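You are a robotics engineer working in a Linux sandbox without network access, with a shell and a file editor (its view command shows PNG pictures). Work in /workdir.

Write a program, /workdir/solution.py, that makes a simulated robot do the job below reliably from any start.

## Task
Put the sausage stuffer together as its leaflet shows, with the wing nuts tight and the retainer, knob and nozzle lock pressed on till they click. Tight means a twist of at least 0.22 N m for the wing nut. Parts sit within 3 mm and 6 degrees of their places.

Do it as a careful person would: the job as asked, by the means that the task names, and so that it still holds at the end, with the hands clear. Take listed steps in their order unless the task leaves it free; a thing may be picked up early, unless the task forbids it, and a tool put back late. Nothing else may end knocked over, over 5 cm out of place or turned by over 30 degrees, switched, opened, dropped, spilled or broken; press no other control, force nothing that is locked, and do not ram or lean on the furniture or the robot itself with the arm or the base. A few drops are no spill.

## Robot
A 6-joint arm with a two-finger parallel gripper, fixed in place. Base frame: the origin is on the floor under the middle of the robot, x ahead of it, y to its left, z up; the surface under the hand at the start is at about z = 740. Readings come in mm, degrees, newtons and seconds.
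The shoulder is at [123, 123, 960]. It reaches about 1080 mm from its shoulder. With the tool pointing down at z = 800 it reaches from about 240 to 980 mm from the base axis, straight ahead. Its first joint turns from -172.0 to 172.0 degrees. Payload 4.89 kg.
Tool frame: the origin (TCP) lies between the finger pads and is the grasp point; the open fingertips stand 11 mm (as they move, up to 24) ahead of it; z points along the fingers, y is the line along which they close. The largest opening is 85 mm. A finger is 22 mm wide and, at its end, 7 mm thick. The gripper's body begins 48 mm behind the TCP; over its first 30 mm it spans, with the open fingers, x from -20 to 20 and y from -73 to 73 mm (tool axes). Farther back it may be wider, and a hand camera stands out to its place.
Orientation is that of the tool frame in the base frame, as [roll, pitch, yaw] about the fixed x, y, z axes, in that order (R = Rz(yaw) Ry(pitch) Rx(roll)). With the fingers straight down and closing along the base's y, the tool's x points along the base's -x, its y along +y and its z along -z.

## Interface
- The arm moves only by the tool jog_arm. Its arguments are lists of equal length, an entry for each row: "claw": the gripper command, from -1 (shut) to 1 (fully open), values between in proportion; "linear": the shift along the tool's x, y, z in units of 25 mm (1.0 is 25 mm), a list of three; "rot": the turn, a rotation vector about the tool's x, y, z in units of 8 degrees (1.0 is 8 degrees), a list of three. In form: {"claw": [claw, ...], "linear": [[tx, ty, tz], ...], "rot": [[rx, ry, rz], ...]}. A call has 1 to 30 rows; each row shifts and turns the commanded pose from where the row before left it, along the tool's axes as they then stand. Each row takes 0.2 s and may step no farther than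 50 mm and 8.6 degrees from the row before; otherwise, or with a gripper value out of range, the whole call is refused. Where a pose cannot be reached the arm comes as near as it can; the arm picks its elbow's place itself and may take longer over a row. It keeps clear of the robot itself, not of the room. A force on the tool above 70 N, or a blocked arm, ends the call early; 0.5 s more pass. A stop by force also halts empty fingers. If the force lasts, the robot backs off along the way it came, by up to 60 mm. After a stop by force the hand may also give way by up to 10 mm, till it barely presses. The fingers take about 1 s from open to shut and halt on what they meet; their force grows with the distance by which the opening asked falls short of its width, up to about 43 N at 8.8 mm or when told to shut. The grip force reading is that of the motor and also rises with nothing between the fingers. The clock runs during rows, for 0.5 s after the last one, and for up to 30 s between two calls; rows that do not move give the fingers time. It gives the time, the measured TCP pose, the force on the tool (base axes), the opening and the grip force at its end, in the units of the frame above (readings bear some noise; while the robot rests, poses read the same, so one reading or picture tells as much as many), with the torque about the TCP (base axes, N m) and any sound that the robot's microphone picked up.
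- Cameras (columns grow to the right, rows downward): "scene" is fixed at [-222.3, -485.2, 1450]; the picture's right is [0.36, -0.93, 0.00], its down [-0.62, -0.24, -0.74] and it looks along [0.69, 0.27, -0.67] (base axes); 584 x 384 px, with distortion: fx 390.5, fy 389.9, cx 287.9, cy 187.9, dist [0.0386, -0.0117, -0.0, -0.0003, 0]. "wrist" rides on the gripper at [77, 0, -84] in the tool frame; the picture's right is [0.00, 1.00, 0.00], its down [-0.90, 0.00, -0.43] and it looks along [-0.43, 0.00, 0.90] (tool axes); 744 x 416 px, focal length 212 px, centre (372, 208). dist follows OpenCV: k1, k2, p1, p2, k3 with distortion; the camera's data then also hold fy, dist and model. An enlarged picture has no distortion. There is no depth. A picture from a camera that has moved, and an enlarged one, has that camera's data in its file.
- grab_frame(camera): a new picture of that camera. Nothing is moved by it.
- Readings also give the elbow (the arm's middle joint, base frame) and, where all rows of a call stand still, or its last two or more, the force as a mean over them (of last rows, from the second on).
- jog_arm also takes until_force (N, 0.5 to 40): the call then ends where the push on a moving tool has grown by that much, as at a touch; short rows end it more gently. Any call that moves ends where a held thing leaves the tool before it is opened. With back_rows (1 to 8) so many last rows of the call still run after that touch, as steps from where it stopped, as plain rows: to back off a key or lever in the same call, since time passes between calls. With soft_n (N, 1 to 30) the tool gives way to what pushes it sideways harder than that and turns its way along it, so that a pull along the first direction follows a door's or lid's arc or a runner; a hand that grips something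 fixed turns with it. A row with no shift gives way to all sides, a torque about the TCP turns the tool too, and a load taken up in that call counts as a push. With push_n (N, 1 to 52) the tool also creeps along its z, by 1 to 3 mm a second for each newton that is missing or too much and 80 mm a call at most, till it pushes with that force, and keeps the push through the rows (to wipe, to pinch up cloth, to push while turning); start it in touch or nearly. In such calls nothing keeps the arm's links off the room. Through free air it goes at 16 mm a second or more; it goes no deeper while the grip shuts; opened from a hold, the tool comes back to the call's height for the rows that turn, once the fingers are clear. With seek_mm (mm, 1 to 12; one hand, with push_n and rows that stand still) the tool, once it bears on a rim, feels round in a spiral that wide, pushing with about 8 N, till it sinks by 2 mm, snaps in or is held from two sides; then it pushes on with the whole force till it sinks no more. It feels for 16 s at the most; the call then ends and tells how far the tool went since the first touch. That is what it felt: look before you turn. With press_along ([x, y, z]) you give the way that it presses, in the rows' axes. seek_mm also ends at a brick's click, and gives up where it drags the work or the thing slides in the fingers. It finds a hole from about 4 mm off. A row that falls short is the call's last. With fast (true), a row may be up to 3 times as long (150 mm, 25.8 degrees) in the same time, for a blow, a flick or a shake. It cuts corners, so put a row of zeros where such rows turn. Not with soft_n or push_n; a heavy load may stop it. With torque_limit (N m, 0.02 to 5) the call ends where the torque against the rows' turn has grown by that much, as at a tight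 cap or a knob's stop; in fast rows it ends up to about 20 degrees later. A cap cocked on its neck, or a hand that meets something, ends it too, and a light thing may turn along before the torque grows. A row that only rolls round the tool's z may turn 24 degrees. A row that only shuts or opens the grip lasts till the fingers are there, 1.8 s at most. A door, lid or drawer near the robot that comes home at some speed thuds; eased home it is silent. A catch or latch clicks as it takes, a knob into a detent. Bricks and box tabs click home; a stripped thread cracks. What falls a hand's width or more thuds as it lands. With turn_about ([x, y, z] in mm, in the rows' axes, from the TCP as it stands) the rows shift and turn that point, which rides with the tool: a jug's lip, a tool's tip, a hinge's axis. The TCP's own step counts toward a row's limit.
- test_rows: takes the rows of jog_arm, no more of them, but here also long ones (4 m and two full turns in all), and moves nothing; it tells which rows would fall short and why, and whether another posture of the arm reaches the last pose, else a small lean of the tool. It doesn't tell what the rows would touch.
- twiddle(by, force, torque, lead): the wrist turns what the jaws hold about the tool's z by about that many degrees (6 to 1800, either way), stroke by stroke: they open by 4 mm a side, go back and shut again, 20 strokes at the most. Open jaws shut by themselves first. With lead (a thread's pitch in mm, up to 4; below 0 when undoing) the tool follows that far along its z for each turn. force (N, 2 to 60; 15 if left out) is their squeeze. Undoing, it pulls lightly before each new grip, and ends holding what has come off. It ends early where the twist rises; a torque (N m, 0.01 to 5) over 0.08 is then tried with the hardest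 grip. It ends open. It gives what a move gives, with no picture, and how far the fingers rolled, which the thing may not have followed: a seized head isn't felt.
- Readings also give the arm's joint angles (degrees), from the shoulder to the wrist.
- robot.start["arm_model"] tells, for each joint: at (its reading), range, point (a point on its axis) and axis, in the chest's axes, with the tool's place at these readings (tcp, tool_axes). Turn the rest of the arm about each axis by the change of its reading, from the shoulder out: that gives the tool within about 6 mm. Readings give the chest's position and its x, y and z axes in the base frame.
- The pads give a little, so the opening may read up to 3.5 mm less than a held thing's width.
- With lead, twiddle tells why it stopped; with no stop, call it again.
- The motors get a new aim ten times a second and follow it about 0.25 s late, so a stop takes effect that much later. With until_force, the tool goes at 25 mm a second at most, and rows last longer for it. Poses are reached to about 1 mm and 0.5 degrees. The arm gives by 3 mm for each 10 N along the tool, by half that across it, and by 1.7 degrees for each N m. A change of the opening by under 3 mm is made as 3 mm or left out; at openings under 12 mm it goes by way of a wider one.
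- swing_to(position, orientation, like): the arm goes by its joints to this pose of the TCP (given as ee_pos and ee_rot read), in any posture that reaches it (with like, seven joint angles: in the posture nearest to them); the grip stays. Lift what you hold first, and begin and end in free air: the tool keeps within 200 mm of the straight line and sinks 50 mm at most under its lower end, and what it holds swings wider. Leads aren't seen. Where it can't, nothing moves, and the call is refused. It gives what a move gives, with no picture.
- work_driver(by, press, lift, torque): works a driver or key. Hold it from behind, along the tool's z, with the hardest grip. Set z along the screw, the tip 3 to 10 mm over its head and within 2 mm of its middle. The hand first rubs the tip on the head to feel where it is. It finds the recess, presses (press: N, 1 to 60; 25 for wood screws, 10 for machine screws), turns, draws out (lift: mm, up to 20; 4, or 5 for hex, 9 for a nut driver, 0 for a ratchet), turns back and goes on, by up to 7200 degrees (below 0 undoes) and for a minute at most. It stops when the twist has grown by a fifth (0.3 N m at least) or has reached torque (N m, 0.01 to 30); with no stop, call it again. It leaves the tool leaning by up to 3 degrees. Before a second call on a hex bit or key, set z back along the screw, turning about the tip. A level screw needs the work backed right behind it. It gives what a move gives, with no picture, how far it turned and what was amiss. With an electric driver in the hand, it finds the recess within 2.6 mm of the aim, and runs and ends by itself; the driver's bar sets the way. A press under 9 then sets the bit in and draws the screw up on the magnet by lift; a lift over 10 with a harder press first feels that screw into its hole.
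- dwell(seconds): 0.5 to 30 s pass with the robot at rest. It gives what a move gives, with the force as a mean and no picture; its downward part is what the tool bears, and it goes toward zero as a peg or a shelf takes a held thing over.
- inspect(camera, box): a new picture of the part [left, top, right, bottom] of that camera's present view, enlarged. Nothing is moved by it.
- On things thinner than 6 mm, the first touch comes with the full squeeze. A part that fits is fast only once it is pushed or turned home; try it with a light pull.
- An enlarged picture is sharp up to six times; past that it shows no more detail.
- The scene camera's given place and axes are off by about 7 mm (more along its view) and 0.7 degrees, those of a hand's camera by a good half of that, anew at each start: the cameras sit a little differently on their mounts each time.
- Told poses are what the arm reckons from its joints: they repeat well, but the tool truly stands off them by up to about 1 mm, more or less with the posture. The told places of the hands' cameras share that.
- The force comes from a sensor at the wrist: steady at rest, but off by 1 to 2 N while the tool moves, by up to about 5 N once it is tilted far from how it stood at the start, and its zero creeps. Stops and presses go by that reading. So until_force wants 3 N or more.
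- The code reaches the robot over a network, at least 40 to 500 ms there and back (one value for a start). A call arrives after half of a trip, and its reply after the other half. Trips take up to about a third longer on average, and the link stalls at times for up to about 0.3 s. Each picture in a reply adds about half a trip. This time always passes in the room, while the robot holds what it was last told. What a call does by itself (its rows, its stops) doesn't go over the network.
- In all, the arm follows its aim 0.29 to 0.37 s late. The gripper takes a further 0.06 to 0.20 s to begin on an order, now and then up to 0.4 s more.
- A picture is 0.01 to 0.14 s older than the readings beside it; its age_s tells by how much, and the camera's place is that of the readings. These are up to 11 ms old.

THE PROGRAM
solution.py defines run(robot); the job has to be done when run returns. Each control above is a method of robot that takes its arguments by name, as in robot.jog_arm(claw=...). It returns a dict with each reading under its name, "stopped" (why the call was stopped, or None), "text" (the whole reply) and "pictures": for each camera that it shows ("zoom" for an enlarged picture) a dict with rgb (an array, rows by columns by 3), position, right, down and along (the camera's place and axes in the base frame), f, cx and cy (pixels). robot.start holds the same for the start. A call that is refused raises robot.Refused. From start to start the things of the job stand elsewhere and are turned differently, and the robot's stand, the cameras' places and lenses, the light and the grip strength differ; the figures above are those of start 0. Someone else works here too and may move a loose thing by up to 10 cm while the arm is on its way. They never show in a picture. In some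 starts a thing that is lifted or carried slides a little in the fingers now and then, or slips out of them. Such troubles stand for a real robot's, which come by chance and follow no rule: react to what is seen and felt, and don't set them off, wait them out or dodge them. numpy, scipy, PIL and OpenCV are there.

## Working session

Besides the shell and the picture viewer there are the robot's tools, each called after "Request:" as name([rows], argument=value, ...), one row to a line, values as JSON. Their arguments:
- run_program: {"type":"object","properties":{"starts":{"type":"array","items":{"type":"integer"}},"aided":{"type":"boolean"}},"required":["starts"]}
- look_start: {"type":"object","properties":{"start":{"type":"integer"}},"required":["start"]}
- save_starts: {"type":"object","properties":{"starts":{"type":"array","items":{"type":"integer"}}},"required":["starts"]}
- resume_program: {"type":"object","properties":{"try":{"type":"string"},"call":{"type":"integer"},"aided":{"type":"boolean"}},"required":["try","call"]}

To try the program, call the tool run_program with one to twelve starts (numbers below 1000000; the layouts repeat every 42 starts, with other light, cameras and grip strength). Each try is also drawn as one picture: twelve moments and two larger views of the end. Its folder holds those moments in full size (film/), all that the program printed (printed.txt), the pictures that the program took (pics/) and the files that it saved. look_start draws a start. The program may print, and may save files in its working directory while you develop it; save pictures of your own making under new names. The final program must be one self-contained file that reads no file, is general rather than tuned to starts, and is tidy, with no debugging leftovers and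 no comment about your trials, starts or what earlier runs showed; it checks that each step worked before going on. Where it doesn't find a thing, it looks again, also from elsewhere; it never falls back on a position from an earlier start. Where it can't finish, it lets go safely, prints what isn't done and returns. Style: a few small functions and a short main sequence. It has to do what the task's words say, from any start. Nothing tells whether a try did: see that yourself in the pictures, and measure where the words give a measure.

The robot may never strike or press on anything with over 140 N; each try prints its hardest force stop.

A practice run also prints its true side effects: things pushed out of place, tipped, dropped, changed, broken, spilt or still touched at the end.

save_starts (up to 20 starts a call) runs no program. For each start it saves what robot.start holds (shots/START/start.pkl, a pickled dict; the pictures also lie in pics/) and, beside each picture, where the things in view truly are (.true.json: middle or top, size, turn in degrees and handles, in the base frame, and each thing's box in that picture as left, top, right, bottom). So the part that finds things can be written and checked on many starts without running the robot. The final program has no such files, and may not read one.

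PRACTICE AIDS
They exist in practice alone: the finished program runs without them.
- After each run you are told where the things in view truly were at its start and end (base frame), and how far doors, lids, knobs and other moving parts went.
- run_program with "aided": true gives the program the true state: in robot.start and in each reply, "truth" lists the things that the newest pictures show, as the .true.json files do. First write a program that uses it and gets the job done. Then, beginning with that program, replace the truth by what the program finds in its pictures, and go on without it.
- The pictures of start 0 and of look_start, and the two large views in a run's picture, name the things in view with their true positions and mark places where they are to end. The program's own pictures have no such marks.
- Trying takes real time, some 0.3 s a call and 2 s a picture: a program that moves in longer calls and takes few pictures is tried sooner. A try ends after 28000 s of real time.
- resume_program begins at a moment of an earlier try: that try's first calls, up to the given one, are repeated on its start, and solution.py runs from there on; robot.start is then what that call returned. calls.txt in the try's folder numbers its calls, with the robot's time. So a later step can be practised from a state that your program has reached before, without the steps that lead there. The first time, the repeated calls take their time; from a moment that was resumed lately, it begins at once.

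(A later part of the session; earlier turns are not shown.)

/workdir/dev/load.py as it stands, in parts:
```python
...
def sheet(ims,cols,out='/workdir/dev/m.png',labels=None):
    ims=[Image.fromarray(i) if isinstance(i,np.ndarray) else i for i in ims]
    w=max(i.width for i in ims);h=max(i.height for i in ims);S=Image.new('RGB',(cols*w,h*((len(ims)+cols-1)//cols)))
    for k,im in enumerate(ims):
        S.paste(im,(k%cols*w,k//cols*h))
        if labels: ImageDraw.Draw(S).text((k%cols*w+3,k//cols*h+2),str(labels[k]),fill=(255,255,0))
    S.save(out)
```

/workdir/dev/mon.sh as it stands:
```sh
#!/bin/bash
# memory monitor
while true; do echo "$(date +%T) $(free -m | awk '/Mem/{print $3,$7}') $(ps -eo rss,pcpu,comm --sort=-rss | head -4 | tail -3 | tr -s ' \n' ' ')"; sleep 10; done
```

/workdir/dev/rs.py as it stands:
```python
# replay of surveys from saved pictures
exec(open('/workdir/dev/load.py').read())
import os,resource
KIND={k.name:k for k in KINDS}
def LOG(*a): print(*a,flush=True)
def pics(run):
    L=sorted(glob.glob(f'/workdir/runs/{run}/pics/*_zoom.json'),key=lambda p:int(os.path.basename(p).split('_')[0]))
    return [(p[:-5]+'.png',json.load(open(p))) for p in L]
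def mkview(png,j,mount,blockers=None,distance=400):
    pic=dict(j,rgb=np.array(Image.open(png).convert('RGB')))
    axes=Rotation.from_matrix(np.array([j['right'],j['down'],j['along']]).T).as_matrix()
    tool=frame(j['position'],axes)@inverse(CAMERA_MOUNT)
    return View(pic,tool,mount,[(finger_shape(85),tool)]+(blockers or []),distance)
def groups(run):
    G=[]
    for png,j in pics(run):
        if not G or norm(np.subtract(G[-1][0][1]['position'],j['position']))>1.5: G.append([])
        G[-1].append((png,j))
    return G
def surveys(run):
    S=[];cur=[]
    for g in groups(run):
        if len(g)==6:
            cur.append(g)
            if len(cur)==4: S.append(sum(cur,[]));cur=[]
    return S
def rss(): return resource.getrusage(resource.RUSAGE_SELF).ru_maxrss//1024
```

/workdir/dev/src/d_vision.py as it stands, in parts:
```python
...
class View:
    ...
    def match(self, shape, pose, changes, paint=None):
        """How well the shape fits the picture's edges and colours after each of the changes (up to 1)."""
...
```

Request:
run_program(starts=[1,2,3,4,8,9,10,11,13,17], aided=true)

```text
start 1: the program ran to its end; ended at 2311 s after 1584 calls; force stops 0; side effects: none; picture: runs/027_start1/film.png
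truly, at the start (base frame, mm): outlet cup middle [707.0, -191.0, 774.0], turned -135.0 degrees; gasket middle [742.0, 1.0, 760.0], turned -135.0 degrees; plunger middle [887.0, -117.0, 839.0], turned -110.0 degrees; piston seal middle [682.0, -59.0, 761.0], turned -135.0 degrees; barrel middle [829.0, -235.0, 810.0], turned -24.0 degrees; cross head middle [788.0, -102.0, 756.0], turned -135.0 degrees; guide bush middle [221.0, -465.0, 760.0], turned -64.0 degrees; washer middle [328.0, -399.0, 759.0], turned -135.0 degrees; washer middle [279.0, -448.0, 759.0], turned -135.0 degrees; steel nozzle middle [264.0, -523.0, 761.0], turned -123.0 degrees; wide nozzle middle [351.0, -730.0, 792.0], turned -41.0 degrees; thin nozzle middle [397.0, -529.0, 782.0], turned 9.0 degrees; retainer disc middle [570.0, -113.0, 755.0], turned 75.0 degrees; wing nut middle [521.0, -572.0, 758.0], turned -73.0 degrees; wing nut middle [381.0, -595.0, 758.0], turned -58.0 degrees; palm knob middle [476.0, -511.0, 768.0], turned -177.0 degrees
truly, at the end (base frame, mm): outlet cup middle [584.0, -371.0, 779.0], turned -134.0 degrees; plunger middle [594.0, -382.0, 881.0], turned -112.0 degrees; barrel middle [594.0, -382.0, 852.0], turned 39.0 degrees; cross head middle [594.0, -381.0, 918.0], turned -135.0 degrees; guide bush middle [594.0, -382.0, 925.0], turned -61.0 degrees; washer middle [549.0, -424.0, 926.0], turned -133.0 degrees; washer middle [637.0, -337.0, 926.0], turned -130.0 degrees; steel nozzle middle [532.0, -319.0, 770.0], turned -136.0 degrees; wide nozzle middle [600.0, -271.0, 797.0], turned -91.0 degrees; thin nozzle middle [484.0, -387.0, 787.0], turned 128.0 degrees; wing nut middle [637.0, -337.0, 938.0], turned 77.0 degrees; wing nut middle [549.0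, -425.0, 938.0], turned -54.0 degrees; palm knob middle [594.0, -382.0, 975.0], turned -176.0 degrees; nozzle lock middle [561.0, -349.0, 795.0], turned -135.0 degrees; stuffer base middle [576.0, -363.0, 841.0], turned -135.0 degrees; nozzle board middle [353.0, -551.0, 753.0], turned -135.0 degrees

start 2: the program ran to its end; ended at 1794 s after 1300 calls; force stops 0; side effects: none; picture: runs/027_start2/film.png
truly, at the start (base frame, mm): outlet cup middle [597.0, -137.0, 774.0], turned -135.0 degrees; gasket middle [631.0, 55.0, 760.0], turned -135.0 degrees; plunger middle [824.0, -101.0, 839.0], turned 52.0 degrees; piston seal middle [571.0, -6.0, 761.0], turned -135.0 degrees; barrel middle [693.0, -214.0, 810.0], turned -80.0 degrees; cross head middle [744.0, -15.0, 756.0], turned -126.0 degrees; guide bush middle [95.0, -419.0, 753.0], turned -126.0 degrees; washer middle [222.0, -363.0, 759.0], turned -135.0 degrees; washer middle [173.0, -413.0, 759.0], turned -135.0 degrees; steel nozzle middle [150.0, -521.0, 761.0], turned 77.0 degrees; wide nozzle middle [221.0, -647.0, 792.0], turned 179.0 degrees; thin nozzle middle [371.0, -479.0, 782.0], turned -78.0 degrees; retainer disc middle [513.0, -64.0, 755.0], turned -135.0 degrees; wing nut middle [225.0, -419.0, 758.0], turned -154.0 degrees; wing nut middle [281.0, -677.0, 758.0], turned 62.0 degrees; palm knob middle [324.0, -437.0, 768.0], turned -135.0 degrees
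truly, at the end (base frame, mm): outlet cup middle [477.0, -336.0, 779.0], turned -134.0 degrees; plunger middle [486.0, -346.0, 881.0], turned 53.0 degrees; barrel middle [486.0, -346.0, 852.0], turned 162.0 degrees; cross head middle [744.0, -15.0, 756.0], turned -126.0 degrees; guide bush middle [95.0, -419.0, 753.0], turned -126.0 degrees; washer middle [222.0, -363.0, 759.0], turned -135.0 degrees; washer middle [173.0, -413.0, 759.0], turned -135.0 degrees; steel nozzle middle [150.0, -521.0, 761.0], turned 77.0 degrees; wide nozzle middle [221.0, -647.0, 792.0], turned 179.0 degrees; thin nozzle middle [371.0, -479.0, 782.0], turned -78.0 degrees; wing nut middle [225.0, -419.0, 758.0], turned -154.0 degrees; wing nut middle [281.0, -677.0, 758.0], turned 62.0 degrees; palm knob middle [324.0, -437.0, 768.0], turned -135.0 degrees; nozzle lock middle [65.0, -483.0, 758.0], turned 180.0 degrees

start 3: the program ran to its end; ended at 2274 s after 1699 calls; force stops 0; side effects: none; picture: runs/027_start3/film.png
truly, at the start (base frame, mm): outlet cup middle [811.0, -73.0, 774.0], turned -132.0 degrees; gasket middle [835.0, 120.0, 760.0], turned -132.0 degrees; plunger middle [894.0, -148.0, 839.0], turned -132.0 degrees; piston seal middle [779.0, 57.0, 761.0], turned -132.0 degrees; barrel middle [979.0, -29.0, 810.0], turned 10.0 degrees; cross head middle [887.0, 20.0, 756.0], turned -132.0 degrees; guide bush middle [455.0, -553.0, 760.0], turned -160.0 degrees; washer middle [434.0, -293.0, 759.0], turned -135.0 degrees; washer middle [385.0, -342.0, 759.0], turned -135.0 degrees; steel nozzle middle [346.0, -390.0, 761.0], turned -100.0 degrees; wide nozzle middle [415.0, -668.0, 752.0], turned 132.0 degrees; thin nozzle middle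 [589.0, -459.0, 782.0], turned -130.0 degrees; retainer disc middle [714.0, 24.0, 755.0], turned 5.0 degrees; wing nut middle [531.0, -315.0, 748.0], turned 158.0 degrees; wing nut middle [241.0, -435.0, 750.0], turned 143.0 degrees; palm knob middle [544.0, -402.0, 768.0], turned -135.0 degrees
truly, at the end (base frame, mm): outlet cup middle [689.0, -265.0, 779.0], turned -135.0 degrees; plunger middle [700.0, -276.0, 881.0], turned -141.0 degrees; barrel middle [700.0, -275.0, 852.0], turned 105.0 degrees; cross head middle [699.0, -275.0, 918.0], turned -135.0 degrees; guide bush middle [700.0, -276.0, 925.0], turned -155.0 degrees; washer middle [743.0, -232.0, 926.0], turned -131.0 degrees; washer middle [656.0, -319.0, 926.0], turned -171.0 degrees; steel nozzle middle [637.0, -213.0, 770.0], turned -135.0 degrees; wide nozzle middle [705.0, -166.0, 797.0], turned -171.0 degrees; thin nozzle middle [590.0, -282.0, 787.0], turned 12.0 degrees; wing nut middle [743.0, -231.0, 938.0], turned -69.0 degrees; wing nut middle [655.0, -319.0, 938.0], turned 125.0 degrees; palm knob middle [700.0, -276.0, 975.0], turned -136.0 degrees; nozzle lock middle [667.0, -243.0, 795.0], turned -134.0 degrees; stuffer base middle [682.0, -257.0, 841.0], turned -135.0 degrees; nozzle board middle [458.0, -446.0, 753.0], turned -135.0 degrees

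start 4: the program ran to its end; ended at 1261 s after 888 calls; force stops 0; side effects: none; picture: runs/027_start4/film.png
truly, at the start (base frame, mm): outlet cup middle [707.0, -120.0, 774.0], turned -135.0 degrees; gasket middle [742.0, 71.0, 760.0], turned -135.0 degrees; plunger middle [786.0, -199.0, 839.0], turned -135.0 degrees; piston seal middle [682.0, 11.0, 761.0], turned -135.0 degrees; barrel middle [908.0, -74.0, 810.0], turned -137.0 degrees; cross head middle [824.0, -93.0, 756.0], turned 134.0 degrees; guide bush middle [363.0, -578.0, 760.0], turned -73.0 degrees; washer middle [322.0, -313.0, 759.0], turned -134.0 degrees; washer middle [273.0, -363.0, 759.0], turned -134.0 degrees; steel nozzle middle [169.0, -450.0, 760.0], turned -35.0 degrees; wide nozzle middle [298.0, -675.0, 752.0], turned -58.0 degrees; thin nozzle middle [395.0, -384.0, 782.0], turned -57.0 degrees; retainer disc middle [594.0, 7.0, 752.0], turned 152.0 degrees; wing nut middle [424.0, -451.0, 758.0], turned 108.0 degrees; wing nut middle [232.0, -553.0, 748.0], turned -159.0 degrees; palm knob middle [507.0, -462.0, 768.0], turned 81.0 degrees
truly, at the end (base frame, mm): outlet cup middle [583.0, -300.0, 779.0], turned -134.0 degrees; plunger middle [593.0, -310.0, 881.0], turned -133.0 degrees; barrel middle [593.0, -310.0, 852.0], turned -64.0 degrees; cross head middle [593.0, -310.0, 918.0], turned 45.0 degrees; guide bush middle [594.0, -310.0, 925.0], turned -63.0 degrees; washer middle [637.0, -267.0, 926.0], turned -149.0 degrees; washer middle [550.0, -354.0, 926.0], turned -147.0 degrees; steel nozzle middle [171.0, -451.0, 760.0], turned -35.0 degrees; wide nozzle middle [298.0, -675.0, 752.0], turned -58.0 degrees; thin nozzle middle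 [395.0, -384.0, 782.0], turned -57.0 degrees; wing nut middle [424.0, -454.0, 758.0], turned 108.0 degrees; wing nut middle [262.0, -509.0, 758.0], turned -158.0 degrees; palm knob middle [507.0, -462.0, 768.0], turned 81.0 degrees; nozzle lock middle [350.0, -501.0, 758.0], turned 126.0 degrees; nozzle board middle [349.0, -465.0, 753.0], turned -134.0 degrees

start 8: the program ran to its end; ended at 2784 s after 2214 calls; force stops 0; side effects: none; picture: runs/027_start8/film.png
truly, at the start (base frame, mm): outlet cup middle [711.0, -254.0, 774.0], turned -132.0 degrees; gasket middle [736.0, -61.0, 760.0], turned -132.0 degrees; plunger middle [885.0, -164.0, 839.0], turned 64.0 degrees; piston seal middle [679.0, -124.0, 761.0], turned -132.0 degrees; barrel middle [868.0, -271.0, 810.0], turned -39.0 degrees; cross head middle [787.0, -161.0, 756.0], turned -132.0 degrees; guide bush middle [387.0, -656.0, 760.0], turned -158.0 degrees; washer middle [328.0, -470.0, 759.0], turned -135.0 degrees; washer middle [279.0, -519.0, 759.0], turned -135.0 degrees; steel nozzle middle [354.0, -788.0, 761.0], turned 63.0 degrees; wide nozzle middle [184.0, -583.0, 792.0], turned 107.0 degrees; thin nozzle middle [477.0, -687.0, 782.0], turned 102.0 degrees; retainer disc middle [560.0, -202.0, 753.0], turned -123.0 degrees; wing nut middle [428.0, -493.0, 748.0], turned 131.0 degrees; wing nut middle [331.0, -640.0, 758.0], turned -9.0 degrees; palm knob middle [381.0, -558.0, 768.0], turned -136.0 degrees
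truly, at the end (base frame, mm): outlet cup middle [583.0, -442.0, 779.0], turned -135.0 degrees; plunger middle [593.0, -452.0, 881.0], turned 78.0 degrees; barrel middle [593.0, -452.0, 852.0], turned -106.0 degrees; cross head middle [593.0, -452.0, 918.0], turned -135.0 degrees; guide bush middle [593.0, -452.0, 925.0], turned -153.0 degrees; washer middle [638.0, -408.0, 926.0], turned -125.0 degrees; washer middle [550.0, -496.0, 926.0], turned -171.0 degrees; steel nozzle middle [530.0, -390.0, 770.0], turned -134.0 degrees; wide nozzle middle [599.0, -342.0, 797.0], turned 61.0 degrees; thin nozzle middle [483.0, -459.0, 787.0], turned -153.0 degrees; wing nut middle [550.0, -496.0, 938.0], turned -40.0 degrees; wing nut middle [637.0, -408.0, 938.0], turned -126.0 degrees; palm knob middle [593.0, -452.0, 975.0], turned -134.0 degrees; nozzle lock middle [561.0, -420.0, 795.0], turned -135.0 degrees; stuffer base middle [576.0, -434.0, 841.0], turned -135.0 degrees; stuffer leaflet middle [742.0, -611.0, 873.0], turned -135.0 degrees

start 9: the program ran to its end; ended at 1449 s after 1033 calls; force stops 0; side effects: stuffer retainer is still touched; picture: runs/027_start9/film.png
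truly, at the start (base frame, mm): outlet cup middle [934.0, -46.0, 774.0], turned 154.0 degrees; gasket middle [755.0, 88.0, 760.0], turned -135.0 degrees; plunger middle [798.0, -183.0, 839.0], turned -135.0 degrees; piston seal middle [695.0, 29.0, 761.0], turned -135.0 degrees; barrel middle [819.0, -94.0, 810.0], turned 133.0 degrees; cross head middle [801.0, -14.0, 756.0], turned -135.0 degrees; guide bush middle [332.0, -700.0, 750.0], turned 23.0 degrees; washer middle [328.0, -328.0, 759.0], turned -135.0 degrees; washer middle [279.0, -378.0, 759.0], turned -135.0 degrees; steel nozzle middle [223.0, -522.0, 758.0], turned 171.0 degrees; wide nozzle middle [276.0, -581.0, 792.0], turned 175.0 degrees; thin nozzle middle [508.0, -522.0, 782.0], turned -130.0 degrees; retainer disc middle [725.0, -112.0, 755.0], turned 136.0 degrees; wing nut middle [392.0, -350.0, 758.0], turned 32.0 degrees; wing nut middle [411.0, -536.0, 758.0], turned 38.0 degrees; palm knob middle [424.0, -423.0, 768.0], turned 147.0 degrees
truly, at the end (base frame, mm): outlet cup middle [583.0, -301.0, 779.0], turned -136.0 degrees; gasket middle [594.0, -312.0, 789.0], turned -112.0 degrees; plunger middle [596.0, -313.0, 881.0], turned -134.0 degrees; piston seal middle [596.0, -313.0, 803.0], turned -166.0 degrees; barrel middle [819.0, -94.0, 810.0], turned 133.0 degrees; cross head middle [801.0, -14.0, 756.0], turned -135.0 degrees; guide bush middle [332.0, -700.0, 750.0], turned 23.0 degrees; washer middle [328.0, -328.0, 759.0], turned -135.0 degrees; washer middle [279.0, -378.0, 759.0], turned -135.0 degrees; steel nozzle middle [223.0, -522.0, 758.0], turned 171.0 degrees; wide nozzle middle [276.0, -581.0, 792.0], turned 175.0 degrees; thin nozzle middle [508.0, -522.0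, 782.0], turned -130.0 degrees; retainer disc middle [596.0, -313.0, 811.0], turned 60.0 degrees; wing nut middle [392.0, -350.0, 758.0], turned 32.0 degrees; wing nut middle [411.0, -536.0, 758.0], turned 38.0 degrees; palm knob middle [475.0, -481.0, 768.0], turned 138.0 degrees

start 10: the program ran to its end; ended at 529 s after 396 calls; force stops 0; side effects: none; picture: runs/027_start10/film.png
truly, at the start (base frame, mm): outlet cup middle [884.0, -156.0, 774.0], turned -135.0 degrees; gasket middle [919.0, 36.0, 760.0], turned -135.0 degrees; plunger middle [1018.0, -204.0, 839.0], turned 8.0 degrees; piston seal middle [858.0, -24.0, 761.0], turned -135.0 degrees; barrel middle [940.0, -107.0, 810.0], turned -51.0 degrees; cross head middle [1039.0, -14.0, 755.0], turned 47.0 degrees; guide bush middle [510.0, -489.0, 760.0], turned -132.0 degrees; washer middle [496.0, -347.0, 759.0], turned -133.0 degrees; washer middle [449.0, -398.0, 759.0], turned -133.0 degrees; steel nozzle middle [442.0, -609.0, 757.0], turned 21.0 degrees; wide nozzle middle [491.0, -548.0, 792.0], turned -52.0 degrees; thin nozzle middle [653.0, -525.0, 782.0], turned -172.0 degrees; retainer disc middle [770.0, -35.0, 754.0], turned 150.0 degrees; wing nut middle [587.0, -388.0, 758.0], turned 57.0 degrees; wing nut middle [593.0, -568.0, 758.0], turned 23.0 degrees; palm knob middle [630.0, -436.0, 768.0], turned 179.0 degrees
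truly, at the end (base frame, mm): outlet cup middle [884.0, -156.0, 774.0], turned -135.0 degrees; gasket middle [919.0, 36.0, 760.0], turned -135.0 degrees; plunger middle [1018.0, -204.0, 839.0], turned 8.0 degrees; piston seal middle [858.0, -24.0, 761.0], turned -135.0 degrees; barrel middle [940.0, -107.0, 810.0], turned -51.0 degrees; cross head middle [1039.0, -14.0, 755.0], turned 47.0 degrees; guide bush middle [510.0, -489.0, 760.0], turned -132.0 degrees; washer middle [496.0, -347.0, 759.0], turned -133.0 degrees; washer middle [449.0, -398.0, 759.0], turned -133.0 degrees; steel nozzle middle [442.0, -609.0, 757.0], turned 21.0 degrees; wide nozzle middle [491.0, -548.0, 792.0], turned -52.0 degrees; thin nozzle middle [653.0, -525.0, 782.0], turned -172.0 degrees; retainer disc middle [770.0, -35.0, 754.0], turned 150.0 degrees; wing nut middle [587.0, -388.0, 758.0], turned 57.0 degrees; wing nut middle [593.0, -568.0, 758.0], turned 23.0 degrees; palm knob middle [630.0, -436.0, 768.0], turned 179.0 degrees

start 11: the program ran to its end; ended at 2719 s after 1665 calls; force stops 0; side effects: none; picture: runs/027_start11/film.png
truly, at the start (base frame, mm): outlet cup middle [742.0, -85.0, 774.0], turned -135.0 degrees; gasket middle [777.0, 107.0, 760.0], turned -135.0 degrees; plunger middle [822.0, -164.0, 839.0], turned -135.0 degrees; piston seal middle [717.0, 47.0, 761.0], turned -135.0 degrees; barrel middle [892.0, -106.0, 810.0], turned 96.0 degrees; cross head middle [942.0, 4.0, 756.0], turned -69.0 degrees; guide bush middle [484.0, -503.0, 760.0], turned -66.0 degrees; washer middle [363.0, -293.0, 759.0], turned -135.0 degrees; washer middle [314.0, -342.0, 759.0], turned -135.0 degrees; steel nozzle middle [195.0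, -414.0, 758.0], turned 1.0 degrees; wide nozzle middle [286.0, -419.0, 792.0], turned 30.0 degrees; thin nozzle middle [398.0, -352.0, 782.0], turned 165.0 degrees; retainer disc middle [823.0, -40.0, 755.0], turned -40.0 degrees; wing nut middle [575.0, -429.0, 748.0], turned -56.0 degrees; wing nut middle [368.0, -473.0, 758.0], turned 31.0 degrees; palm knob middle [516.0, -360.0, 759.0], turned -49.0 degrees
truly, at the end (base frame, mm): outlet cup middle [618.0, -265.0, 779.0], turned -135.0 degrees; plunger middle [628.0, -276.0, 881.0], turned -134.0 degrees; barrel middle [629.0, -275.0, 852.0], turned -35.0 degrees; cross head middle [628.0, -275.0, 918.0], turned -135.0 degrees; guide bush middle [629.0, -276.0, 925.0], turned -78.0 degrees; washer middle [672.0, -232.0, 926.0], turned -152.0 degrees; washer middle [585.0, -319.0, 926.0], turned -142.0 degrees; steel nozzle middle [566.0, -213.0, 771.0], turned -134.0 degrees; wide nozzle middle [635.0, -166.0, 797.0], turned 59.0 degrees; thin nozzle middle [518.0, -281.0, 787.0], turned -165.0 degrees; wing nut middle [585.0, -319.0, 938.0], turned 126.0 degrees; wing nut middle [672.0, -231.0, 938.0], turned -7.0 degrees; palm knob middle [628.0, -276.0, 975.0], turned 64.0 degrees; nozzle lock middle [596.0, -243.0, 795.0], turned -134.0 degrees; stuffer base middle [611.0, -258.0, 841.0], turned -135.0 degrees; nozzle board middle [388.0, -445.0, 753.0], turned -135.0 degrees

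start 13: the program ran to its end; ended at 2239 s after 1688 calls; force stops 0; side effects: none; picture: runs/027_start13/film.png
truly, at the start (base frame, mm): outlet cup middle [745.0, -142.0, 774.0], turned -131.0 degrees; gasket middle [766.0, 52.0, 760.0], turned -131.0 degrees; plunger middle [829.0, -215.0, 839.0], turned -131.0 degrees; piston seal middle [711.0, -12.0, 761.0], turned -131.0 degrees; barrel middle [908.0, -116.0, 810.0], turned -102.0 degrees; cross head middle [845.0, -36.0, 756.0], turned 52.0 degrees; guide bush middle [429.0, -627.0, 760.0], turned 94.0 degrees; washer middle [363.0, -363.0, 759.0], turned -135.0 degrees; washer middle [314.0, -413.0, 759.0], turned -135.0 degrees; steel nozzle middle [273.0, -552.0, 761.0], turned -67.0 degrees; wide nozzle middle [174.0, -564.0, 752.0], turned -44.0 degrees; thin nozzle middle [289.0, -676.0, 750.0], turned 109.0 degrees; retainer disc middle [657.0, -74.0, 755.0], turned -131.0 degrees; wing nut middle [405.0, -379.0, 758.0], turned 55.0 degrees; wing nut middle [387.0, -664.0, 758.0], turned 98.0 degrees; palm knob middle [544.0, -506.0, 768.0], turned -103.0 degrees
truly, at the end (base frame, mm): outlet cup middle [618.0, -336.0, 779.0], turned -136.0 degrees; plunger middle [629.0, -347.0, 881.0], turned -145.0 degrees; barrel middle [629.0, -346.0, 852.0], turned 150.0 degrees; cross head middle [628.0, -346.0, 918.0], turned 45.0 degrees; guide bush middle [629.0, -347.0, 925.0], turned 91.0 degrees; washer middle [584.0, -389.0, 926.0], turned -144.0 degrees; washer middle [672.0, -303.0, 926.0], turned -148.0 degrees; steel nozzle middle [567.0, -283.0, 770.0], turned -135.0 degrees; wide nozzle middle [636.0, -236.0, 797.0], turned -67.0 degrees; thin nozzle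 middle [519.0, -353.0, 787.0], turned -97.0 degrees; wing nut middle [672.0, -302.0, 938.0], turned 36.0 degrees; wing nut middle [585.0, -390.0, 938.0], turned 94.0 degrees; palm knob middle [629.0, -347.0, 975.0], turned -99.0 degrees; nozzle lock middle [596.0, -314.0, 795.0], turned -136.0 degrees; stuffer base middle [611.0, -328.0, 841.0], turned -135.0 degrees; nozzle board middle [388.0, -515.0, 753.0], turned -135.0 degrees

start 17: the program ran to its end; ended at 1901 s after 1050 calls; force stops 0; side effects: stuffer retainer is still touched; picture: runs/027_start17/film.png
truly, at the start (base frame, mm): outlet cup middle [785.0, -35.0, 774.0], turned -133.0 degrees; gasket middle [813.0, 157.0, 760.0], turned -133.0 degrees; plunger middle [868.0, -84.0, 839.0], turned -150.0 degrees; piston seal middle [755.0, 95.0, 761.0], turned -133.0 degrees; barrel middle [949.0, -23.0, 810.0], turned -87.0 degrees; cross head middle [863.0, 56.0, 756.0], turned -133.0 degrees; guide bush middle [457.0, -447.0, 760.0], turned -55.0 degrees; washer middle [399.0, -257.0, 759.0], turned -135.0 degrees; washer middle [349.0, -307.0, 759.0], turned -135.0 degrees; steel nozzle middle [290.0, -473.0, 756.0], turned -89.0 degrees; wide nozzle middle [302.0, -344.0, 792.0], turned -53.0 degrees; thin nozzle middle [461.0, -290.0, 782.0], turned -129.0 degrees; retainer disc middle [638.0, 36.0, 755.0], turned 43.0 degrees; wing nut middle [416.0, -349.0, 758.0], turned -11.0 degrees; wing nut middle [372.0, -411.0, 758.0], turned -24.0 degrees; palm knob middle [521.0, -280.0, 761.0], turned 135.0 degrees
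truly, at the end (base frame, mm): outlet cup middle [655.0, -230.0, 779.0], turned -134.0 degrees; gasket middle [665.0, -241.0, 789.0], turned -91.0 degrees; plunger middle [668.0, -241.0, 881.0], turned -155.0 degrees; piston seal middle [668.0, -241.0, 803.0], turned 172.0 degrees; barrel middle [949.0, -23.0, 810.0], turned -87.0 degrees; cross head middle [863.0, 56.0, 756.0], turned -133.0 degrees; guide bush middle [457.0, -447.0, 760.0], turned -55.0 degrees; washer middle [399.0, -257.0, 759.0], turned -135.0 degrees; washer middle [349.0, -307.0, 759.0], turned -135.0 degrees; steel nozzle middle [290.0, -473.0, 756.0], turned -89.0 degrees; wide nozzle middle [302.0, -344.0, 792.0], turned -53.0 degrees; thin nozzle middle [461.0, -290.0, 782.0], turned -129.0 degrees; retainer disc middle [668.0, -241.0, 812.0], turned 3.0 degrees; wing nut middle [416.0, -349.0, 758.0], turned -11.0 degrees; wing nut middle [372.0, -411.0, 758.0], turned -24.0 degrees; palm knob middle [518.0, -277.0, 761.0], turned 132.0 degrees
```

```bash
cd /workdir/dev; awk 'NR%12==1' /tmp/mon.txt | head -30; sort -k2 -n /tmp/mon.txt | tail -1
python3 sm.py 027 | grep -v 'MOVED washer\|MOVED wing' | cut -c1-200 | head -150
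```

```text
bash: line 267: setsid: command not found
bash: line 267: setsid: command not found
##### 027_start1
== 5 barrel 629.5 cpu 68
 #44 confirm barrel 0.82 moved [-2. 0.8 -3.1] tilt 2.1 at [-268.3 59.8 -8.4] TRUE-est [ 1.5 -0.9 3.8] tilt 0/2
 #45 locate barrel 0.71 moved [ 0.2 -1.2 -1.1] tilt 0.0 at [-269.2 64.9 -6.5] TRUE-est [-0.7 1.1 1.8] tilt 0/0
 slid 5.0 [-3.2 0. -1.1] -3.0
Trying again: the barrel gave way as it was gripped.
== 10 wing nut 1105.5 cpu 97
 #90 confirm wing nut 0.81 moved [ 0.7 0. -2.7] tilt 88.8 at [291.3 4.6 1.1] TRUE-est [-1.2 -0. 1.9] tilt 90/89
== 14 nozzle lock 1996.0 cpu 1
 #140 confirm thin nozzle 0.77 moved [-3.4 -1.8 0.4] tilt 7.9 at [242.3 -33.8 -3.9] TRUE-est [ 2.7 1.2 -1.2] tilt 0/8
== 15 wide nozzle 2148.3 cpu 1
 #150 confirm wide nozzle 0.88 moved [ 0.3 -0.3 -2.2] tilt 0.3 at [417.9 76.5 -7.6] TRUE-est [-1.2 0.4 2.3] tilt 0/0
== 16 thin nozzle 2226.8 cpu 1
ALL DONE 2306.3 cpu 127
 0@164 1@258 2@322 3@388 4@486 5@630(4) 6@823 7@893 8@971 9@1039 10@1106(2) 11@1441(3) 12@1828 13@1921(2) 14@1996(2) 15@2148 16@2227
##### 027_start2
== 0 outlet cup 169.0 cpu 42
 slid 1.3 [ 0.6 0. -1. ] -3.1
Trying again: the outlet cup does not go in.
== 5 barrel 823.0 cpu 74
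 #50 confirm barrel 0.84 moved [-0.3 1.1 -2.7] tilt 0.9 at [-239.8 49.8 -8.5] TRUE-est [ 0.4 -0.9 3.3] tilt 0/1
Trying again: the barrel is not where it should be.
 #58 locate barrel 0.28 moved [ 1.9 -3.3 -6.6] tilt 88.6 at [-107.6 -72.2 -7.9] TRUE-est [ 15.9 -84.2 103.2] tilt 0/89
Traceback (most recent call last):
##### 027_start3
== 0 outlet cup 141.6 cpu 63
 #1 confirm outlet cup 0.86 moved [ 0.3 -0.3 -1.8] tilt 0.1 at [-222.2 -49.3 -7.5] TRUE-est [0.2 1. 2.4] tilt 0/0
== 2 plunger 305.3 cpu 72
 #16 confirm barrel 0.65 moved [ 1.7 1.3 -2.4] tilt 1.2 at [-375.1 23.5 -7.4] TRUE-est [-1.3 -0.9 2.4] tilt 0/1
== 3 piston seal 363.4 cpu 76
 slid 3.5 [2.5 0. 1.6] 1.9
== 5 barrel 576.0 cpu 90
 #37 confirm barrel 0.84 moved [-3.7 -0.4 -2.9] tilt 3.8 at [-365.5 18.8 -8.4] TRUE-est [4.1 0.8 3.6] tilt 0/4
 #42 watch [0.45 0.78] [ 0.6 -0. 4. -0. 3.6 0. ] gap 51.1 28.9 TRUE-est [ 1.2 1.6 -2.4] tilt 4/0
 slid 4.8 [0.6 0. 4. ] 3.6
== 10 wing nut 926.4 cpu 108
 slid 1.1 [0.4 0. 1.1] 1.7
== 11 wing nut 1178.7 cpu 110
Trying again: the fingers met something on their way down.
Trying again: the fingers met something on their way down.
 #92 locate wing nut 0.74 moved [ 0.2 4.5 -5.6] tilt 81.6 at [311.8 -28.1 -4.4] TRUE-est [ 1.5 -1.1 5.7] tilt 90/82
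 #94 confirm wing nut 0.80 moved [ 0.7 -2.4 -6.5] tilt 93.0 at [312.6 -23.9 -1.8] TRUE-est [-0.8 2.4 5. ] tilt 90/93
Trying again: the wing nut is not where it should be.
== 14 nozzle lock 1786.3 cpu 1
Trying again: the nozzle lock does not go in.
== 16 thin nozzle 2210.4 cpu 1
ALL DONE 2269.9 cpu 153
 0@142 1@246 2@305 3@363 4@449 5@576 6@679 7@740 8@808 9@869 10@926 11@1179(3) 12@1630 13@1725 14@1786(17) 15@2140 16@2210
##### 027_start4
== 0 outlet cup 107.5 cpu 48
 #0 confirm barrel 0.74 moved [ 0.4 0.1 -0.3] tilt 0.2 at [-390.5 55.3 -6.1] TRUE-est [-1. -2.3 -0. ] tilt 0/0
== 2 plunger 324.5 cpu 57
 #16 confirm barrel 0.64 moved [ 0.3 -0.1 -0.5] tilt 0.2 at [-390.3 55.2 -6.2] TRUE-est [-0.9 -2.1 0.2] tilt 0/0
== 4 retainer disc 490.0 cpu 6
 #36 locate retainer disc 0.91 moved [-0.4 -0.9 1. ] tilt 0.0 at [ 0.3 -0.3 52.9] TRUE-est [-0. -0.7 -2.2] tilt 0/0
== 5 barrel 641.7 cpu 78
 #37 confirm barrel 0.73 moved [ 3.1 -3.5 -0.8] tilt 4.4 at [-390. 64.3 -6.6] TRUE-est [-3.7 1.3 0.7] tilt 0/4
Trying again: the barrel slipped out of the fingers.
== 8 washer 1032.1 cpu 103
 #66 locate washer 0.95 moved [0.5 0. 1.6] tilt 0.0 at [ 263.2 -189.2 3.4] TRUE-est [-1.6 -0.7 -1.6] tilt 0/0
== 9 washer 1098.3 cpu 105
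 #72 confirm thin nozzle 0.88 moved [ 1. -0.7 -1.4] tilt 0.1 at [192. -87.1 -6.5] TRUE-est [-2.2 -0.2 0.3] tilt 0/0
== 10 wing nut 1173.8 cpu 107
 slid 1.4 [-1.6 0. 4.3] -2.4
 #84 watch [0.78 0.74] [ 0. 0.1 -0.8 -0.1 0. -0.6] gap 12.1 40.3 TRUE-est [1.6 1.3 4. ] tilt 89/90
Trying again: there is no clear way for the arm.
Trying again: there is no clear way for the arm.
Trying again: there is no clear way for the arm.
Trying again: there is no clear way for the arm.
Trying again: there is no clear way for the arm.
Trying again: there is no clear way for the arm.
Trying again: there is no clear way for the arm.
Trying again: there is no clear way for the arm.
Trying again: there is no clear way for the arm.
Trying again: there is no clear way for the arm.
Trying again: there is no clear way for the arm.
Traceback (most recent call last):
##### 027_start8
== 1 gasket 251.1 cpu 44
 #19 watch [0.34 0.49] [10.1 -0. 4.5 -0.8 5.9 0.2] gap 41.9 0.1 TRUE-est [ 17.1 66.5 -64.6] tilt 0/0
 slid 12.0 [7.1 0. 8.5] 5.9
 #20 watch [0.32 0.46] [ 9. 0.3 6.6 -0.6 3.7 0.2] gap 41.9 0.1 TRUE-est [ 16.8 66. -65.6] tilt 0/0
 slid 11.8 [ 6.8 0. 10. ] 3.8
 #21 watch [0.33 0.46] [ 8.7 -0.1 7.9 -0.3 -0.2 0. ] gap 41.9 0.1 TRUE-est [ 16.9 66.6 -64.7] tilt 0/0
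 slid 11.3 [ 7.3 0. 10.7] -0.2
 #22 watch [0.26 0.23] [ 1.9 -0.9 -4.4 -0.5 2.6 0.2] gap 41.9 0.0 TRUE-est [ 17.1 66.6 -112.6] tilt 0/0
Trying again: the gasket does not sit in the fingers as it should.
 #25 locate gasket 0.08 moved [-9.8 -1.8 8.2] tilt 59.8 at [-366.5 -182.1 7.2] TRUE-est [-114.4 -323.1 -6.9] tilt 0/60
Trying again: the gasket is not where it should be.
 #27 confirm gasket 0.89 moved [ 0.2 0.7 -3.6] tilt 0.7 at [-59.7 -34.8 -3.6] TRUE-est [-0.2 -0.3 2.5] tilt 0/1
== 2 plunger 489.1 cpu 58
 #38 watch [0.8 0.81] [ 0.6 -0. 3. 0. 0.2 0. ] gap 11.5 37.6 TRUE-est [-0.6 0.6 -3. ] tilt 0/0
 slid 2.1 [0.6 0. 2.9] 0.2
== 5 barrel 800.4 cpu 79
 #55 confirm barrel 0.82 moved [ 3.3 -0.2 -1.6] tilt 2.9 at [-325.6 71.2 -7.1] TRUE-est [-3.3 1.2 1.4] tilt 0/3
== 10 wing nut 1180.0 cpu 97
Trying again: the wing nut slipped out of the fingers.
 slid 2.3 [ 0.3 0. -1.3] -9.9
Trying again: the wing nut slipped out of the fingers.
 #110 confirm wing nut 0.83 moved [-0.2 -1.2 -9.5] tilt 96.0 at [159.6 -96.1 -16.3] TRUE-est [0.8 2. 9.9] tilt 90/96
 slid 1.3 [ 0.6 0. -2.4] -5.2
Trying again: the wing nut slipped out of the fingers.
Trying again: the wing nut is not where it should be.
 #126 confirm wing nut 0.89 moved [ 2.3 -0.4 -1.6] tilt 0.6 at [-182. -124.3 -7.5] TRUE-est [-1.7 1. 2. ] tilt 0/1
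 slid 1.3 [-1.9 0. 1. ] -2.0
== 11 wing nut 1773.7 cpu 132
 #136 confirm wing nut 0.89 moved [-0.6 -1.9 -2.1] tilt 0.7 at [316.7 -9.6 -7.8] TRUE-est [0.3 1.6 2.3] tilt 0/1
== 14 nozzle lock 2217.3 cpu 1
 slid 1.5 [1.1 0. 1.1] -0.3
Trying again: the nozzle lock does not go in.
Trying again: the nozzle lock slipped out of the fingers.
== 16 thin nozzle 2691.9 cpu 1
ALL DONE 2779.3 cpu 158
 0@127(6) 1@251 2@489 3@558 4@650(2) 5@800(5) 6@932 7@995 8@1060 9@1121 10@1180 11@1774(6) 12@2031 13@2122(5) 14@2217(17) 15@2604(4) 16@2692
##### 027_start9
 #3 confirm barrel 0.73 moved [ 0.2 0.1 -0.7] tilt 0.0 at [-313.3 5.4 -6.3] TRUE-est [-0.9 -2.1 0.8] tilt 0/0
 #5 confirm plunger 0.75 moved [-0.2 0.2 0.4] tilt 0.3 at [-235.9 54. -4.6] TRUE-est [-1.2 -2. -0.9] tilt 0/0
 !! MOVED palm knob [ 424. -423. 768.] [ 475. -481. 768.] tilt 0 t 206.2 hand [ 450. -322. 826.]
== 0 outlet cup 211.3 cpu 80
 #17 confirm outlet cup 0.75 moved [ 0.8 -0.1 0. ] tilt 0.5 at [-415.1 57.9 -5.9] TRUE-est [-1.4 -1.7 0.2] tilt 0/0
 #18 confirm plunger 0.81 moved [ 0.5 0.4 -0.8] tilt 0.5 at [-235.6 54.4 -6.2] TRUE-est [-1.7 -2.1 0.7] tilt 0/0
== 1 gasket 324.5 cpu 84
 #28 confirm gasket 0.83 moved [ 0.3 -0.2 -0.7] tilt 0.7 at [-397. -167.9 1.1] TRUE-est [-1.4 -1.7 0.8] tilt 0/1
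== 2 plunger 385.5 cpu 88
 #33 confirm barrel 0.73 moved [ 0.2 0.1 -0.6] tilt 0.1 at [-313.4 5.3 -6.2] TRUE-est [-0.9 -2.1 0.7] tilt 0/0
 #34 confirm plunger 0.81 moved [-0.3 -0.1 1.7] tilt 0.3 at [-235.6 54. -4.2] TRUE-est [-1. -1.7 -1.2] tilt 0/0
== 4 retainer disc 536.8 cpu 9
 #48 confirm barrel 0.76 moved [ 0.7 -0.5 -1. ] tilt 0.1 at [-313.2 6.1 -6.6] TRUE-est [-1.4 -1.5 1.1] tilt 0/0
 #56 locate retainer disc 0.84 moved [ 0.3 -0.9 2.7] tilt 5.4 at [-0.4 0.4 55.3] TRUE-est [-0.8 -0.9 -4. ] tilt 0/5
 #58 confirm retainer disc 0.84 moved [-0.5 0.5 1.1] tilt 0.2 at [-0.5 -1.2 53.1] TRUE-est [-0.1 -2.3 -1.9] tilt 0/0
 !! MOVED plunger [ 593. -310. 881.] [ 594. -311. 1059.] tilt 0 t 725.2 hand [ 590. -304. 1009.]
 !! MOVED piston seal [ 593. -310. 803.] [ 594. -310. 981.] tilt 0 t 725.2 hand [ 590. -304. 1009.]
Trying again: the retainer disc does not click.
Trying again: the retainer disc does not click.
Trying again: the retainer disc does not click.
Trying again: the retainer disc does not click.
Trying again: the retainer disc does not click.
Trying again: the retainer disc does not click.
Trying again: the retainer disc does not click.
Trying again: the retainer disc does not click.
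 #78 locate retainer disc 0.94 moved [0.4 0.2 0.1] tilt 0.0 at [-0.3 2.3 51.9] TRUE-est [-1.4 -1.7 -0.7] tilt 0/0
Trying again: the retainer disc does not click.
Trying again: the retainer disc does not click.
Trying again: the retainer disc does not click.
Traceback (most recent call last):
##### 027_start10
Traceback (most recent call last):
```

```bash
cd /workdir/dev; (nohup ./mon.sh > /tmp/mon.txt 2>&1 &); cat > lg.py <<'EOF'
# lg.py run_start from_step [to_step] : compact log
import sys,re
L=open(f'/workdir/runs/{sys.argv[1]}/printed.txt').read().splitlines();a=int(sys.argv[2]);b=int(sys.argv[3]) if len(sys.argv)>3 else a;k=-1
for l in L:
    if l.startswith('=='): k=int(l.split()[1])
    if a<=k<=b and l.strip() and not ('MOVED' in l and ('washer' in l or 'nut' in l)) and not re.match(r' +slid 0\.',l): print(re.sub(r' +',' ',l).replace('[ ','[').replace(' ]',']')[:175])
EOF
python3 lg.py 027_start10 -1 0 | head -50; python3 lg.py 027_start2 0 | head -60
```

```text
base [770.58 -345.37 755.] [0.86 0.82 0.87 0.84 0.84 0.88 0.82]
 found 0 cross head 0.88 [-425. -44. 0.] 7
 found 0 barrel 0.86 [-289. -49. 55.] 0
 found 0 piston seal 0.84 [-290. -165. 6.] 2
 found 0 outlet cup 0.81 [-215. -54. 19.] 0
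 found 0 gasket 0.74 [-375. -165. 6.] 1
 found 1 retainer disc 0.78 [-220. -220. -1.] 25
 found 0 nozzle lock 0.94 [389. 38. 3.] 1
 found 0 palm knob 0.91 [162. -35. 14.] 0
 found 0 thin nozzle 0.89 [209. 44. 28.] 0
 found 0 wide nozzle 0.89 [340. -55. 38.] 0
 found 0 guide bush 0.84 [285. -82. 6.] 1
 found 0 washer 0.84 [264. -190. 5.] 4
 found 0 washer 0.81 [194. -193. 5.] 1
 found 1 steel nozzle 0.83 [418. -46. 1.] 104
 doubt wing nut 0.69 [283. 31. 4.] 91
 #0 confirm palm knob 0.87 moved [-0. 0.2 -1.] tilt 0.0 at [161.7 -35.6 -5.6] TRUE-est [-1.1 -1.3 0.2] tilt 0/0
 #1 confirm thin nozzle 0.85 moved [0.1 0. -0.8] tilt 0.1 at [208.6 43.6 -5.2] TRUE-est [-1. -1.1 -0.2] tilt 0/0
 #2 confirm wide nozzle 0.83 moved [-0.1 -0.2 -0.3] tilt 0.1 at [340.3 -55.2 -5.] TRUE-est [-0.2 -0.8 -0.4] tilt 0/0
 #3 locate wing nut 0.87 moved [0.3 -0.1 -0.2] tilt 91.5 at [279. 21.7 3.8] TRUE-est [0.3 -0.6 -0.5] tilt 90/91
 doubt wing nut 0.66 [158. -101. 4.] 90
 #4 confirm palm knob 0.87 moved [-0.1 -0.5 -0.8] tilt 0.2 at [162.2 -35.1 -5.4] TRUE-est [-1.1 -0.6 0.] tilt 0/0
 #5 confirm thin nozzle 0.86 moved [-0.1 -0.2 -0.3] tilt 0.5 at [209.1 43.8 -4.8] TRUE-est [-0.8 -0.9 -0.7] tilt 0/0
 #6 confirm wide nozzle 0.86 moved [-0.1 0.1 0.4] tilt 0.5 at [340.2 -55.2 -4.3] TRUE-est [-0.3 -1.1 -1.1] tilt 0/0
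 #7 locate wing nut 0.85 moved [-0.8 -0.6 -0.2] tilt 91.9 at [161.5 -110.7 3.7] TRUE-est [0.4 -1.2 -0.3] tilt 90/92
 survey 0 -45 ['plunger'] 191.9
 survey 325 -65 ['plunger'] 218.1
 survey -325 -65 ['plunger'] 274.2
 survey 200 -120 ['plunger'] 303.3
 survey 380 70 ['plunger'] 334.0
 survey -200 -120 ['plunger'] 390.2
 survey 540 -90 ['plunger'] 419.7
 survey -380 70 ['plunger'] 479.2
Traceback (most recent call last):
 File "solution.py", line 1717, in run
 JOB=job=Job(robot);job.prepare()
 ~~~~~~~~~~~^^
 File "solution.py", line 1516, in prepare
 search(self.hand, self.arm.pose[:3, 3])
 ~~~~~~^^^^^^^^^^^^^^^^^^^^^^^^^^^^^^^^^
 File "solution.py", line 1418, in search
 survey(hand, x, y)
 ~~~~~~^^^^^^^^^^^^
 File "solution.py", line 1398, in survey
 world, views = hand.world, overlook(hand, x, y)
 ~~~~~~~~^^^^^^^^^^^^
 File "solution.py", line 1373, in overlook
 if hand.pilot.travel(hand.pilot.above(hand.pilot.within_reach(pose))):
 ~~~~~~~~~~~~~~~~~~~~~~~^^^^^^
 File "solution.py", line 1007, in within_reach
== 0 outlet cup 169.0 cpu 42
 #6 confirm barrel 0.83 moved [0.1 0.4 0.6] tilt 0.1 at [-239.1 51.6 -4.5] TRUE-est [-0. -0.2 -0.7] tilt 0/0
 #7 confirm outlet cup 0.75 moved [0.1 0.3 0.4] tilt 0.5 at [-225.8 -56.6 -5.5] TRUE-est [0. -0.1 0.3] tilt 0/0
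 #8 locate outlet cup 0.76 moved [-0.2 0.5 0.9] tilt 0.0 at [-225.5 -56.8 -4.9] TRUE-est [0.4 -0.2 -0.2] tilt 0/0
 plan True 1.3 w 58.6 tilt 0 origin in tool [-0. 0. 27.12]
 #9 confirm outlet cup 0.60 moved [-0.1 -0.5 -0.5] tilt 0.4 at [-225.2 -56.7 -6.6] TRUE-est [0.5 0.2 1.3] tilt 0/0
 at pick -5.5 [0.39 -0.33 -0.05] [-0.3, -0.8, 0.0] 58.5 23.9
 #10 watch [0.61 0.59] [-0.2 0.1 0.3 0.1 0.6 0.] gap 58.5 23.7 TRUE-est [0. -0.3 0.8] tilt 0/0
 #11 watch [0.64 0.64] [-0.1 -0.1 0. 0.3 -0.1 -0.] gap 58.5 24.0 TRUE-est [0.3 -0.8 0.5] tilt 0/0
 #12 watch [0.71 0.7] [0. -0.1 0.1 0.1 -0.1 -0.] gap 58.5 24.3 TRUE-est [0.2 0.4 0.5] tilt 0/0
 lower 2.1 at [-0.1 -0.6 2.1] off [-0.38 0.47] [0.4, 0.5, -3.3] True 58.5 None
 #13 watch [0.62 0.73] [0.8 -0.1 -1.2 -0.3 -3.1 -0.] gap 58.5 24.3 TRUE-est [0. -0.2 0.6] tilt 2/0
 slid 1.3 [0.6 0. -1.] -3.1
 #14 watch [0.84 0.74] [0.2 -0.2 -0.1 -0. 0.1 -0.] gap 58.5 23.4 TRUE-est [0.5 -0.2 -0.2] tilt 2/0
 lower 6.3 at [-0.9 1.2 6.3] off [0.53 -0.2] [0.4, -0.3, -2.7] True 58.5 None
 lower 7.1 at [0.6 1.3 7.1] off [0.02 -0.47] [-0.9, -0.2, -3.7] True 58.5 None
 lower 6.2 at [0.6 0.3 6.2] off [0.32 0.23] [-0.4, 0.6, -3.1] True 58.5 None
 lower 6.3 at [0.6 -0.5 6.3] off [0.22 -0.03] [-0.5, -0.2, -3.7] True 58.5 None
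 lower 2.3 at [-0.6 -0.3 2.3] off [0.72 -0.2] [0.0, 0.6, -2.9] True 58.5 None
 lower 2.3 at [-0.8 -0.8 2.3] off [-0.48 0.3] [0.4, -0.2, -3.3] True 58.5 None
 #15 watch [0.78 0.7] [0.2 -0.1 -0.2 -0.1 -0.3 -0.] gap 58.5 23.2 TRUE-est [-0.2 -0.5 -0.6] tilt 1/0
 lower 5.5 at [-1.2 0.4 5.5] off [-0.87 0.61] [-0.6, -0.4, -3.5] True 58.0 None
 lower 7.0 at [-0.5 1.7 7.] off [-0.07 0.34] [-0.7, -0.2, -2.9] True 58.0 None
 lower 6.5 at [0.5 1.3 6.5] off [-0.07 0.67] [-0.4, -0.6, -2.7] True 58.0 None
 lower 7.1 at [1.7 0.6 7.1] off [-0.15 0.31] [0.2, -0.1, -3.3] True 58.0 None
 lower 7.1 at [1.9 -0.3 7.1] off [0.05 0.09] [-0.3, -0.4, -3.8] True 58.0 None
 lower 6.3 at [1.1 -1.1 6.3] off [0.43 0.01] [0.0, 0.3, -2.7] True 58.0 None
 #16 watch [0.74 0.64] [0.2 -0.3 0. -0.7 -0.8 -0.] gap 58.0 23.5 TRUE-est [-0.5 0. 0.] tilt 2/1
 lower 6.3 at [-0.2 -2. 6.3] off [0.36 0.39] [0.0, -0.1, -3.3] True 58.0 None
 lower 5.2 at [-0.3 -1.5 5.2] off [-0.29 -0.62] [0.1, -2.2, -2.5] True 58.0 None
 lower 5.8 at [-1.3 -1.2 5.8] off [-0.57 -0.14] [-0.6, -2.6, -2.2] True 58.0 None
 lower 5.4 at [-1.4 0.1 5.4] off [-0.57 -0.31] [-0.9, -0.9, -2.8] True 58.0 None
Trying again: the outlet cup does not go in.
 #17 locate outlet cup 0.76 moved [-0.7 -0.4 1.1] tilt 0.0 at [-226.3 -56.7 -4.7] TRUE-est [0.1 0.6 -0.4] tilt 0/0
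 plan True 1.3 w 58.6 tilt 0 origin in tool [0. -0. 27.12]
 #18 confirm outlet cup 0.76 moved [0.1 0.4 0.9] tilt 0.8 at [-226.6 -56.6 -4.8] TRUE-est [0. 0.3 -0.1] tilt 0/1
 at pick -5.5 [0.2 -0.28 -0.06] [0.0, -0.4, -0.7] 58.5 24.5
 #19 watch [0.78 0.73] [0.3 0.1 -1.1 0.4 -0.7 -0.] gap 58.5 24.3 TRUE-est [0.1 -0.2 0.8] tilt 0/0
 #20 watch [0.8 0.75] [0. 0. 0. -0. -0.1 -0.] gap 58.5 24.4 TRUE-est [-0.1 0.6 0.5] tilt 0/0
 #21 watch [0.81 0.76] [0.1 0. 0. -0.1 -0. -0.] gap 58.5 24.7 TRUE-est [0.5 -0. 0.8] tilt 0/0
Looking where it fell: the outlet cup slipped out of the fingers.
 #22 locate outlet cup 0.85 moved [-0.2 0.1 0.1] tilt 0.0 at [-0. -0.2 0.1] TRUE-est [-0. 0.2 -0.3] tilt 0/0
 result True [-0.01 -0.23 0.09] 0.0
```

```bash
cd /workdir/dev; cat > t32.py <<'EOF'
exec(open('/workdir/dev/rs.py').read())
G=[g for g in groups(sys.argv[1]) if len(g)==6];a=int(sys.argv[2])
for g in G[a:a+4]: print(g[0][1]['position'],os.path.basename(g[0][0]))
sheet([Image.open(p).rotate(180).resize((372,208)) for g in G[a:a+4] for p,j in g],4)
EOF
python3 t32.py 027_start10 0
```

```text
[755.1, -54.0, 1104.8] 037_zoom.png
[770.9, -180.4, 1104.7] 046_zoom.png
[808.7, -21.5, 1104.9] 055_zoom.png
[877.3, 125.5, 1104.5] 064_zoom.png
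```

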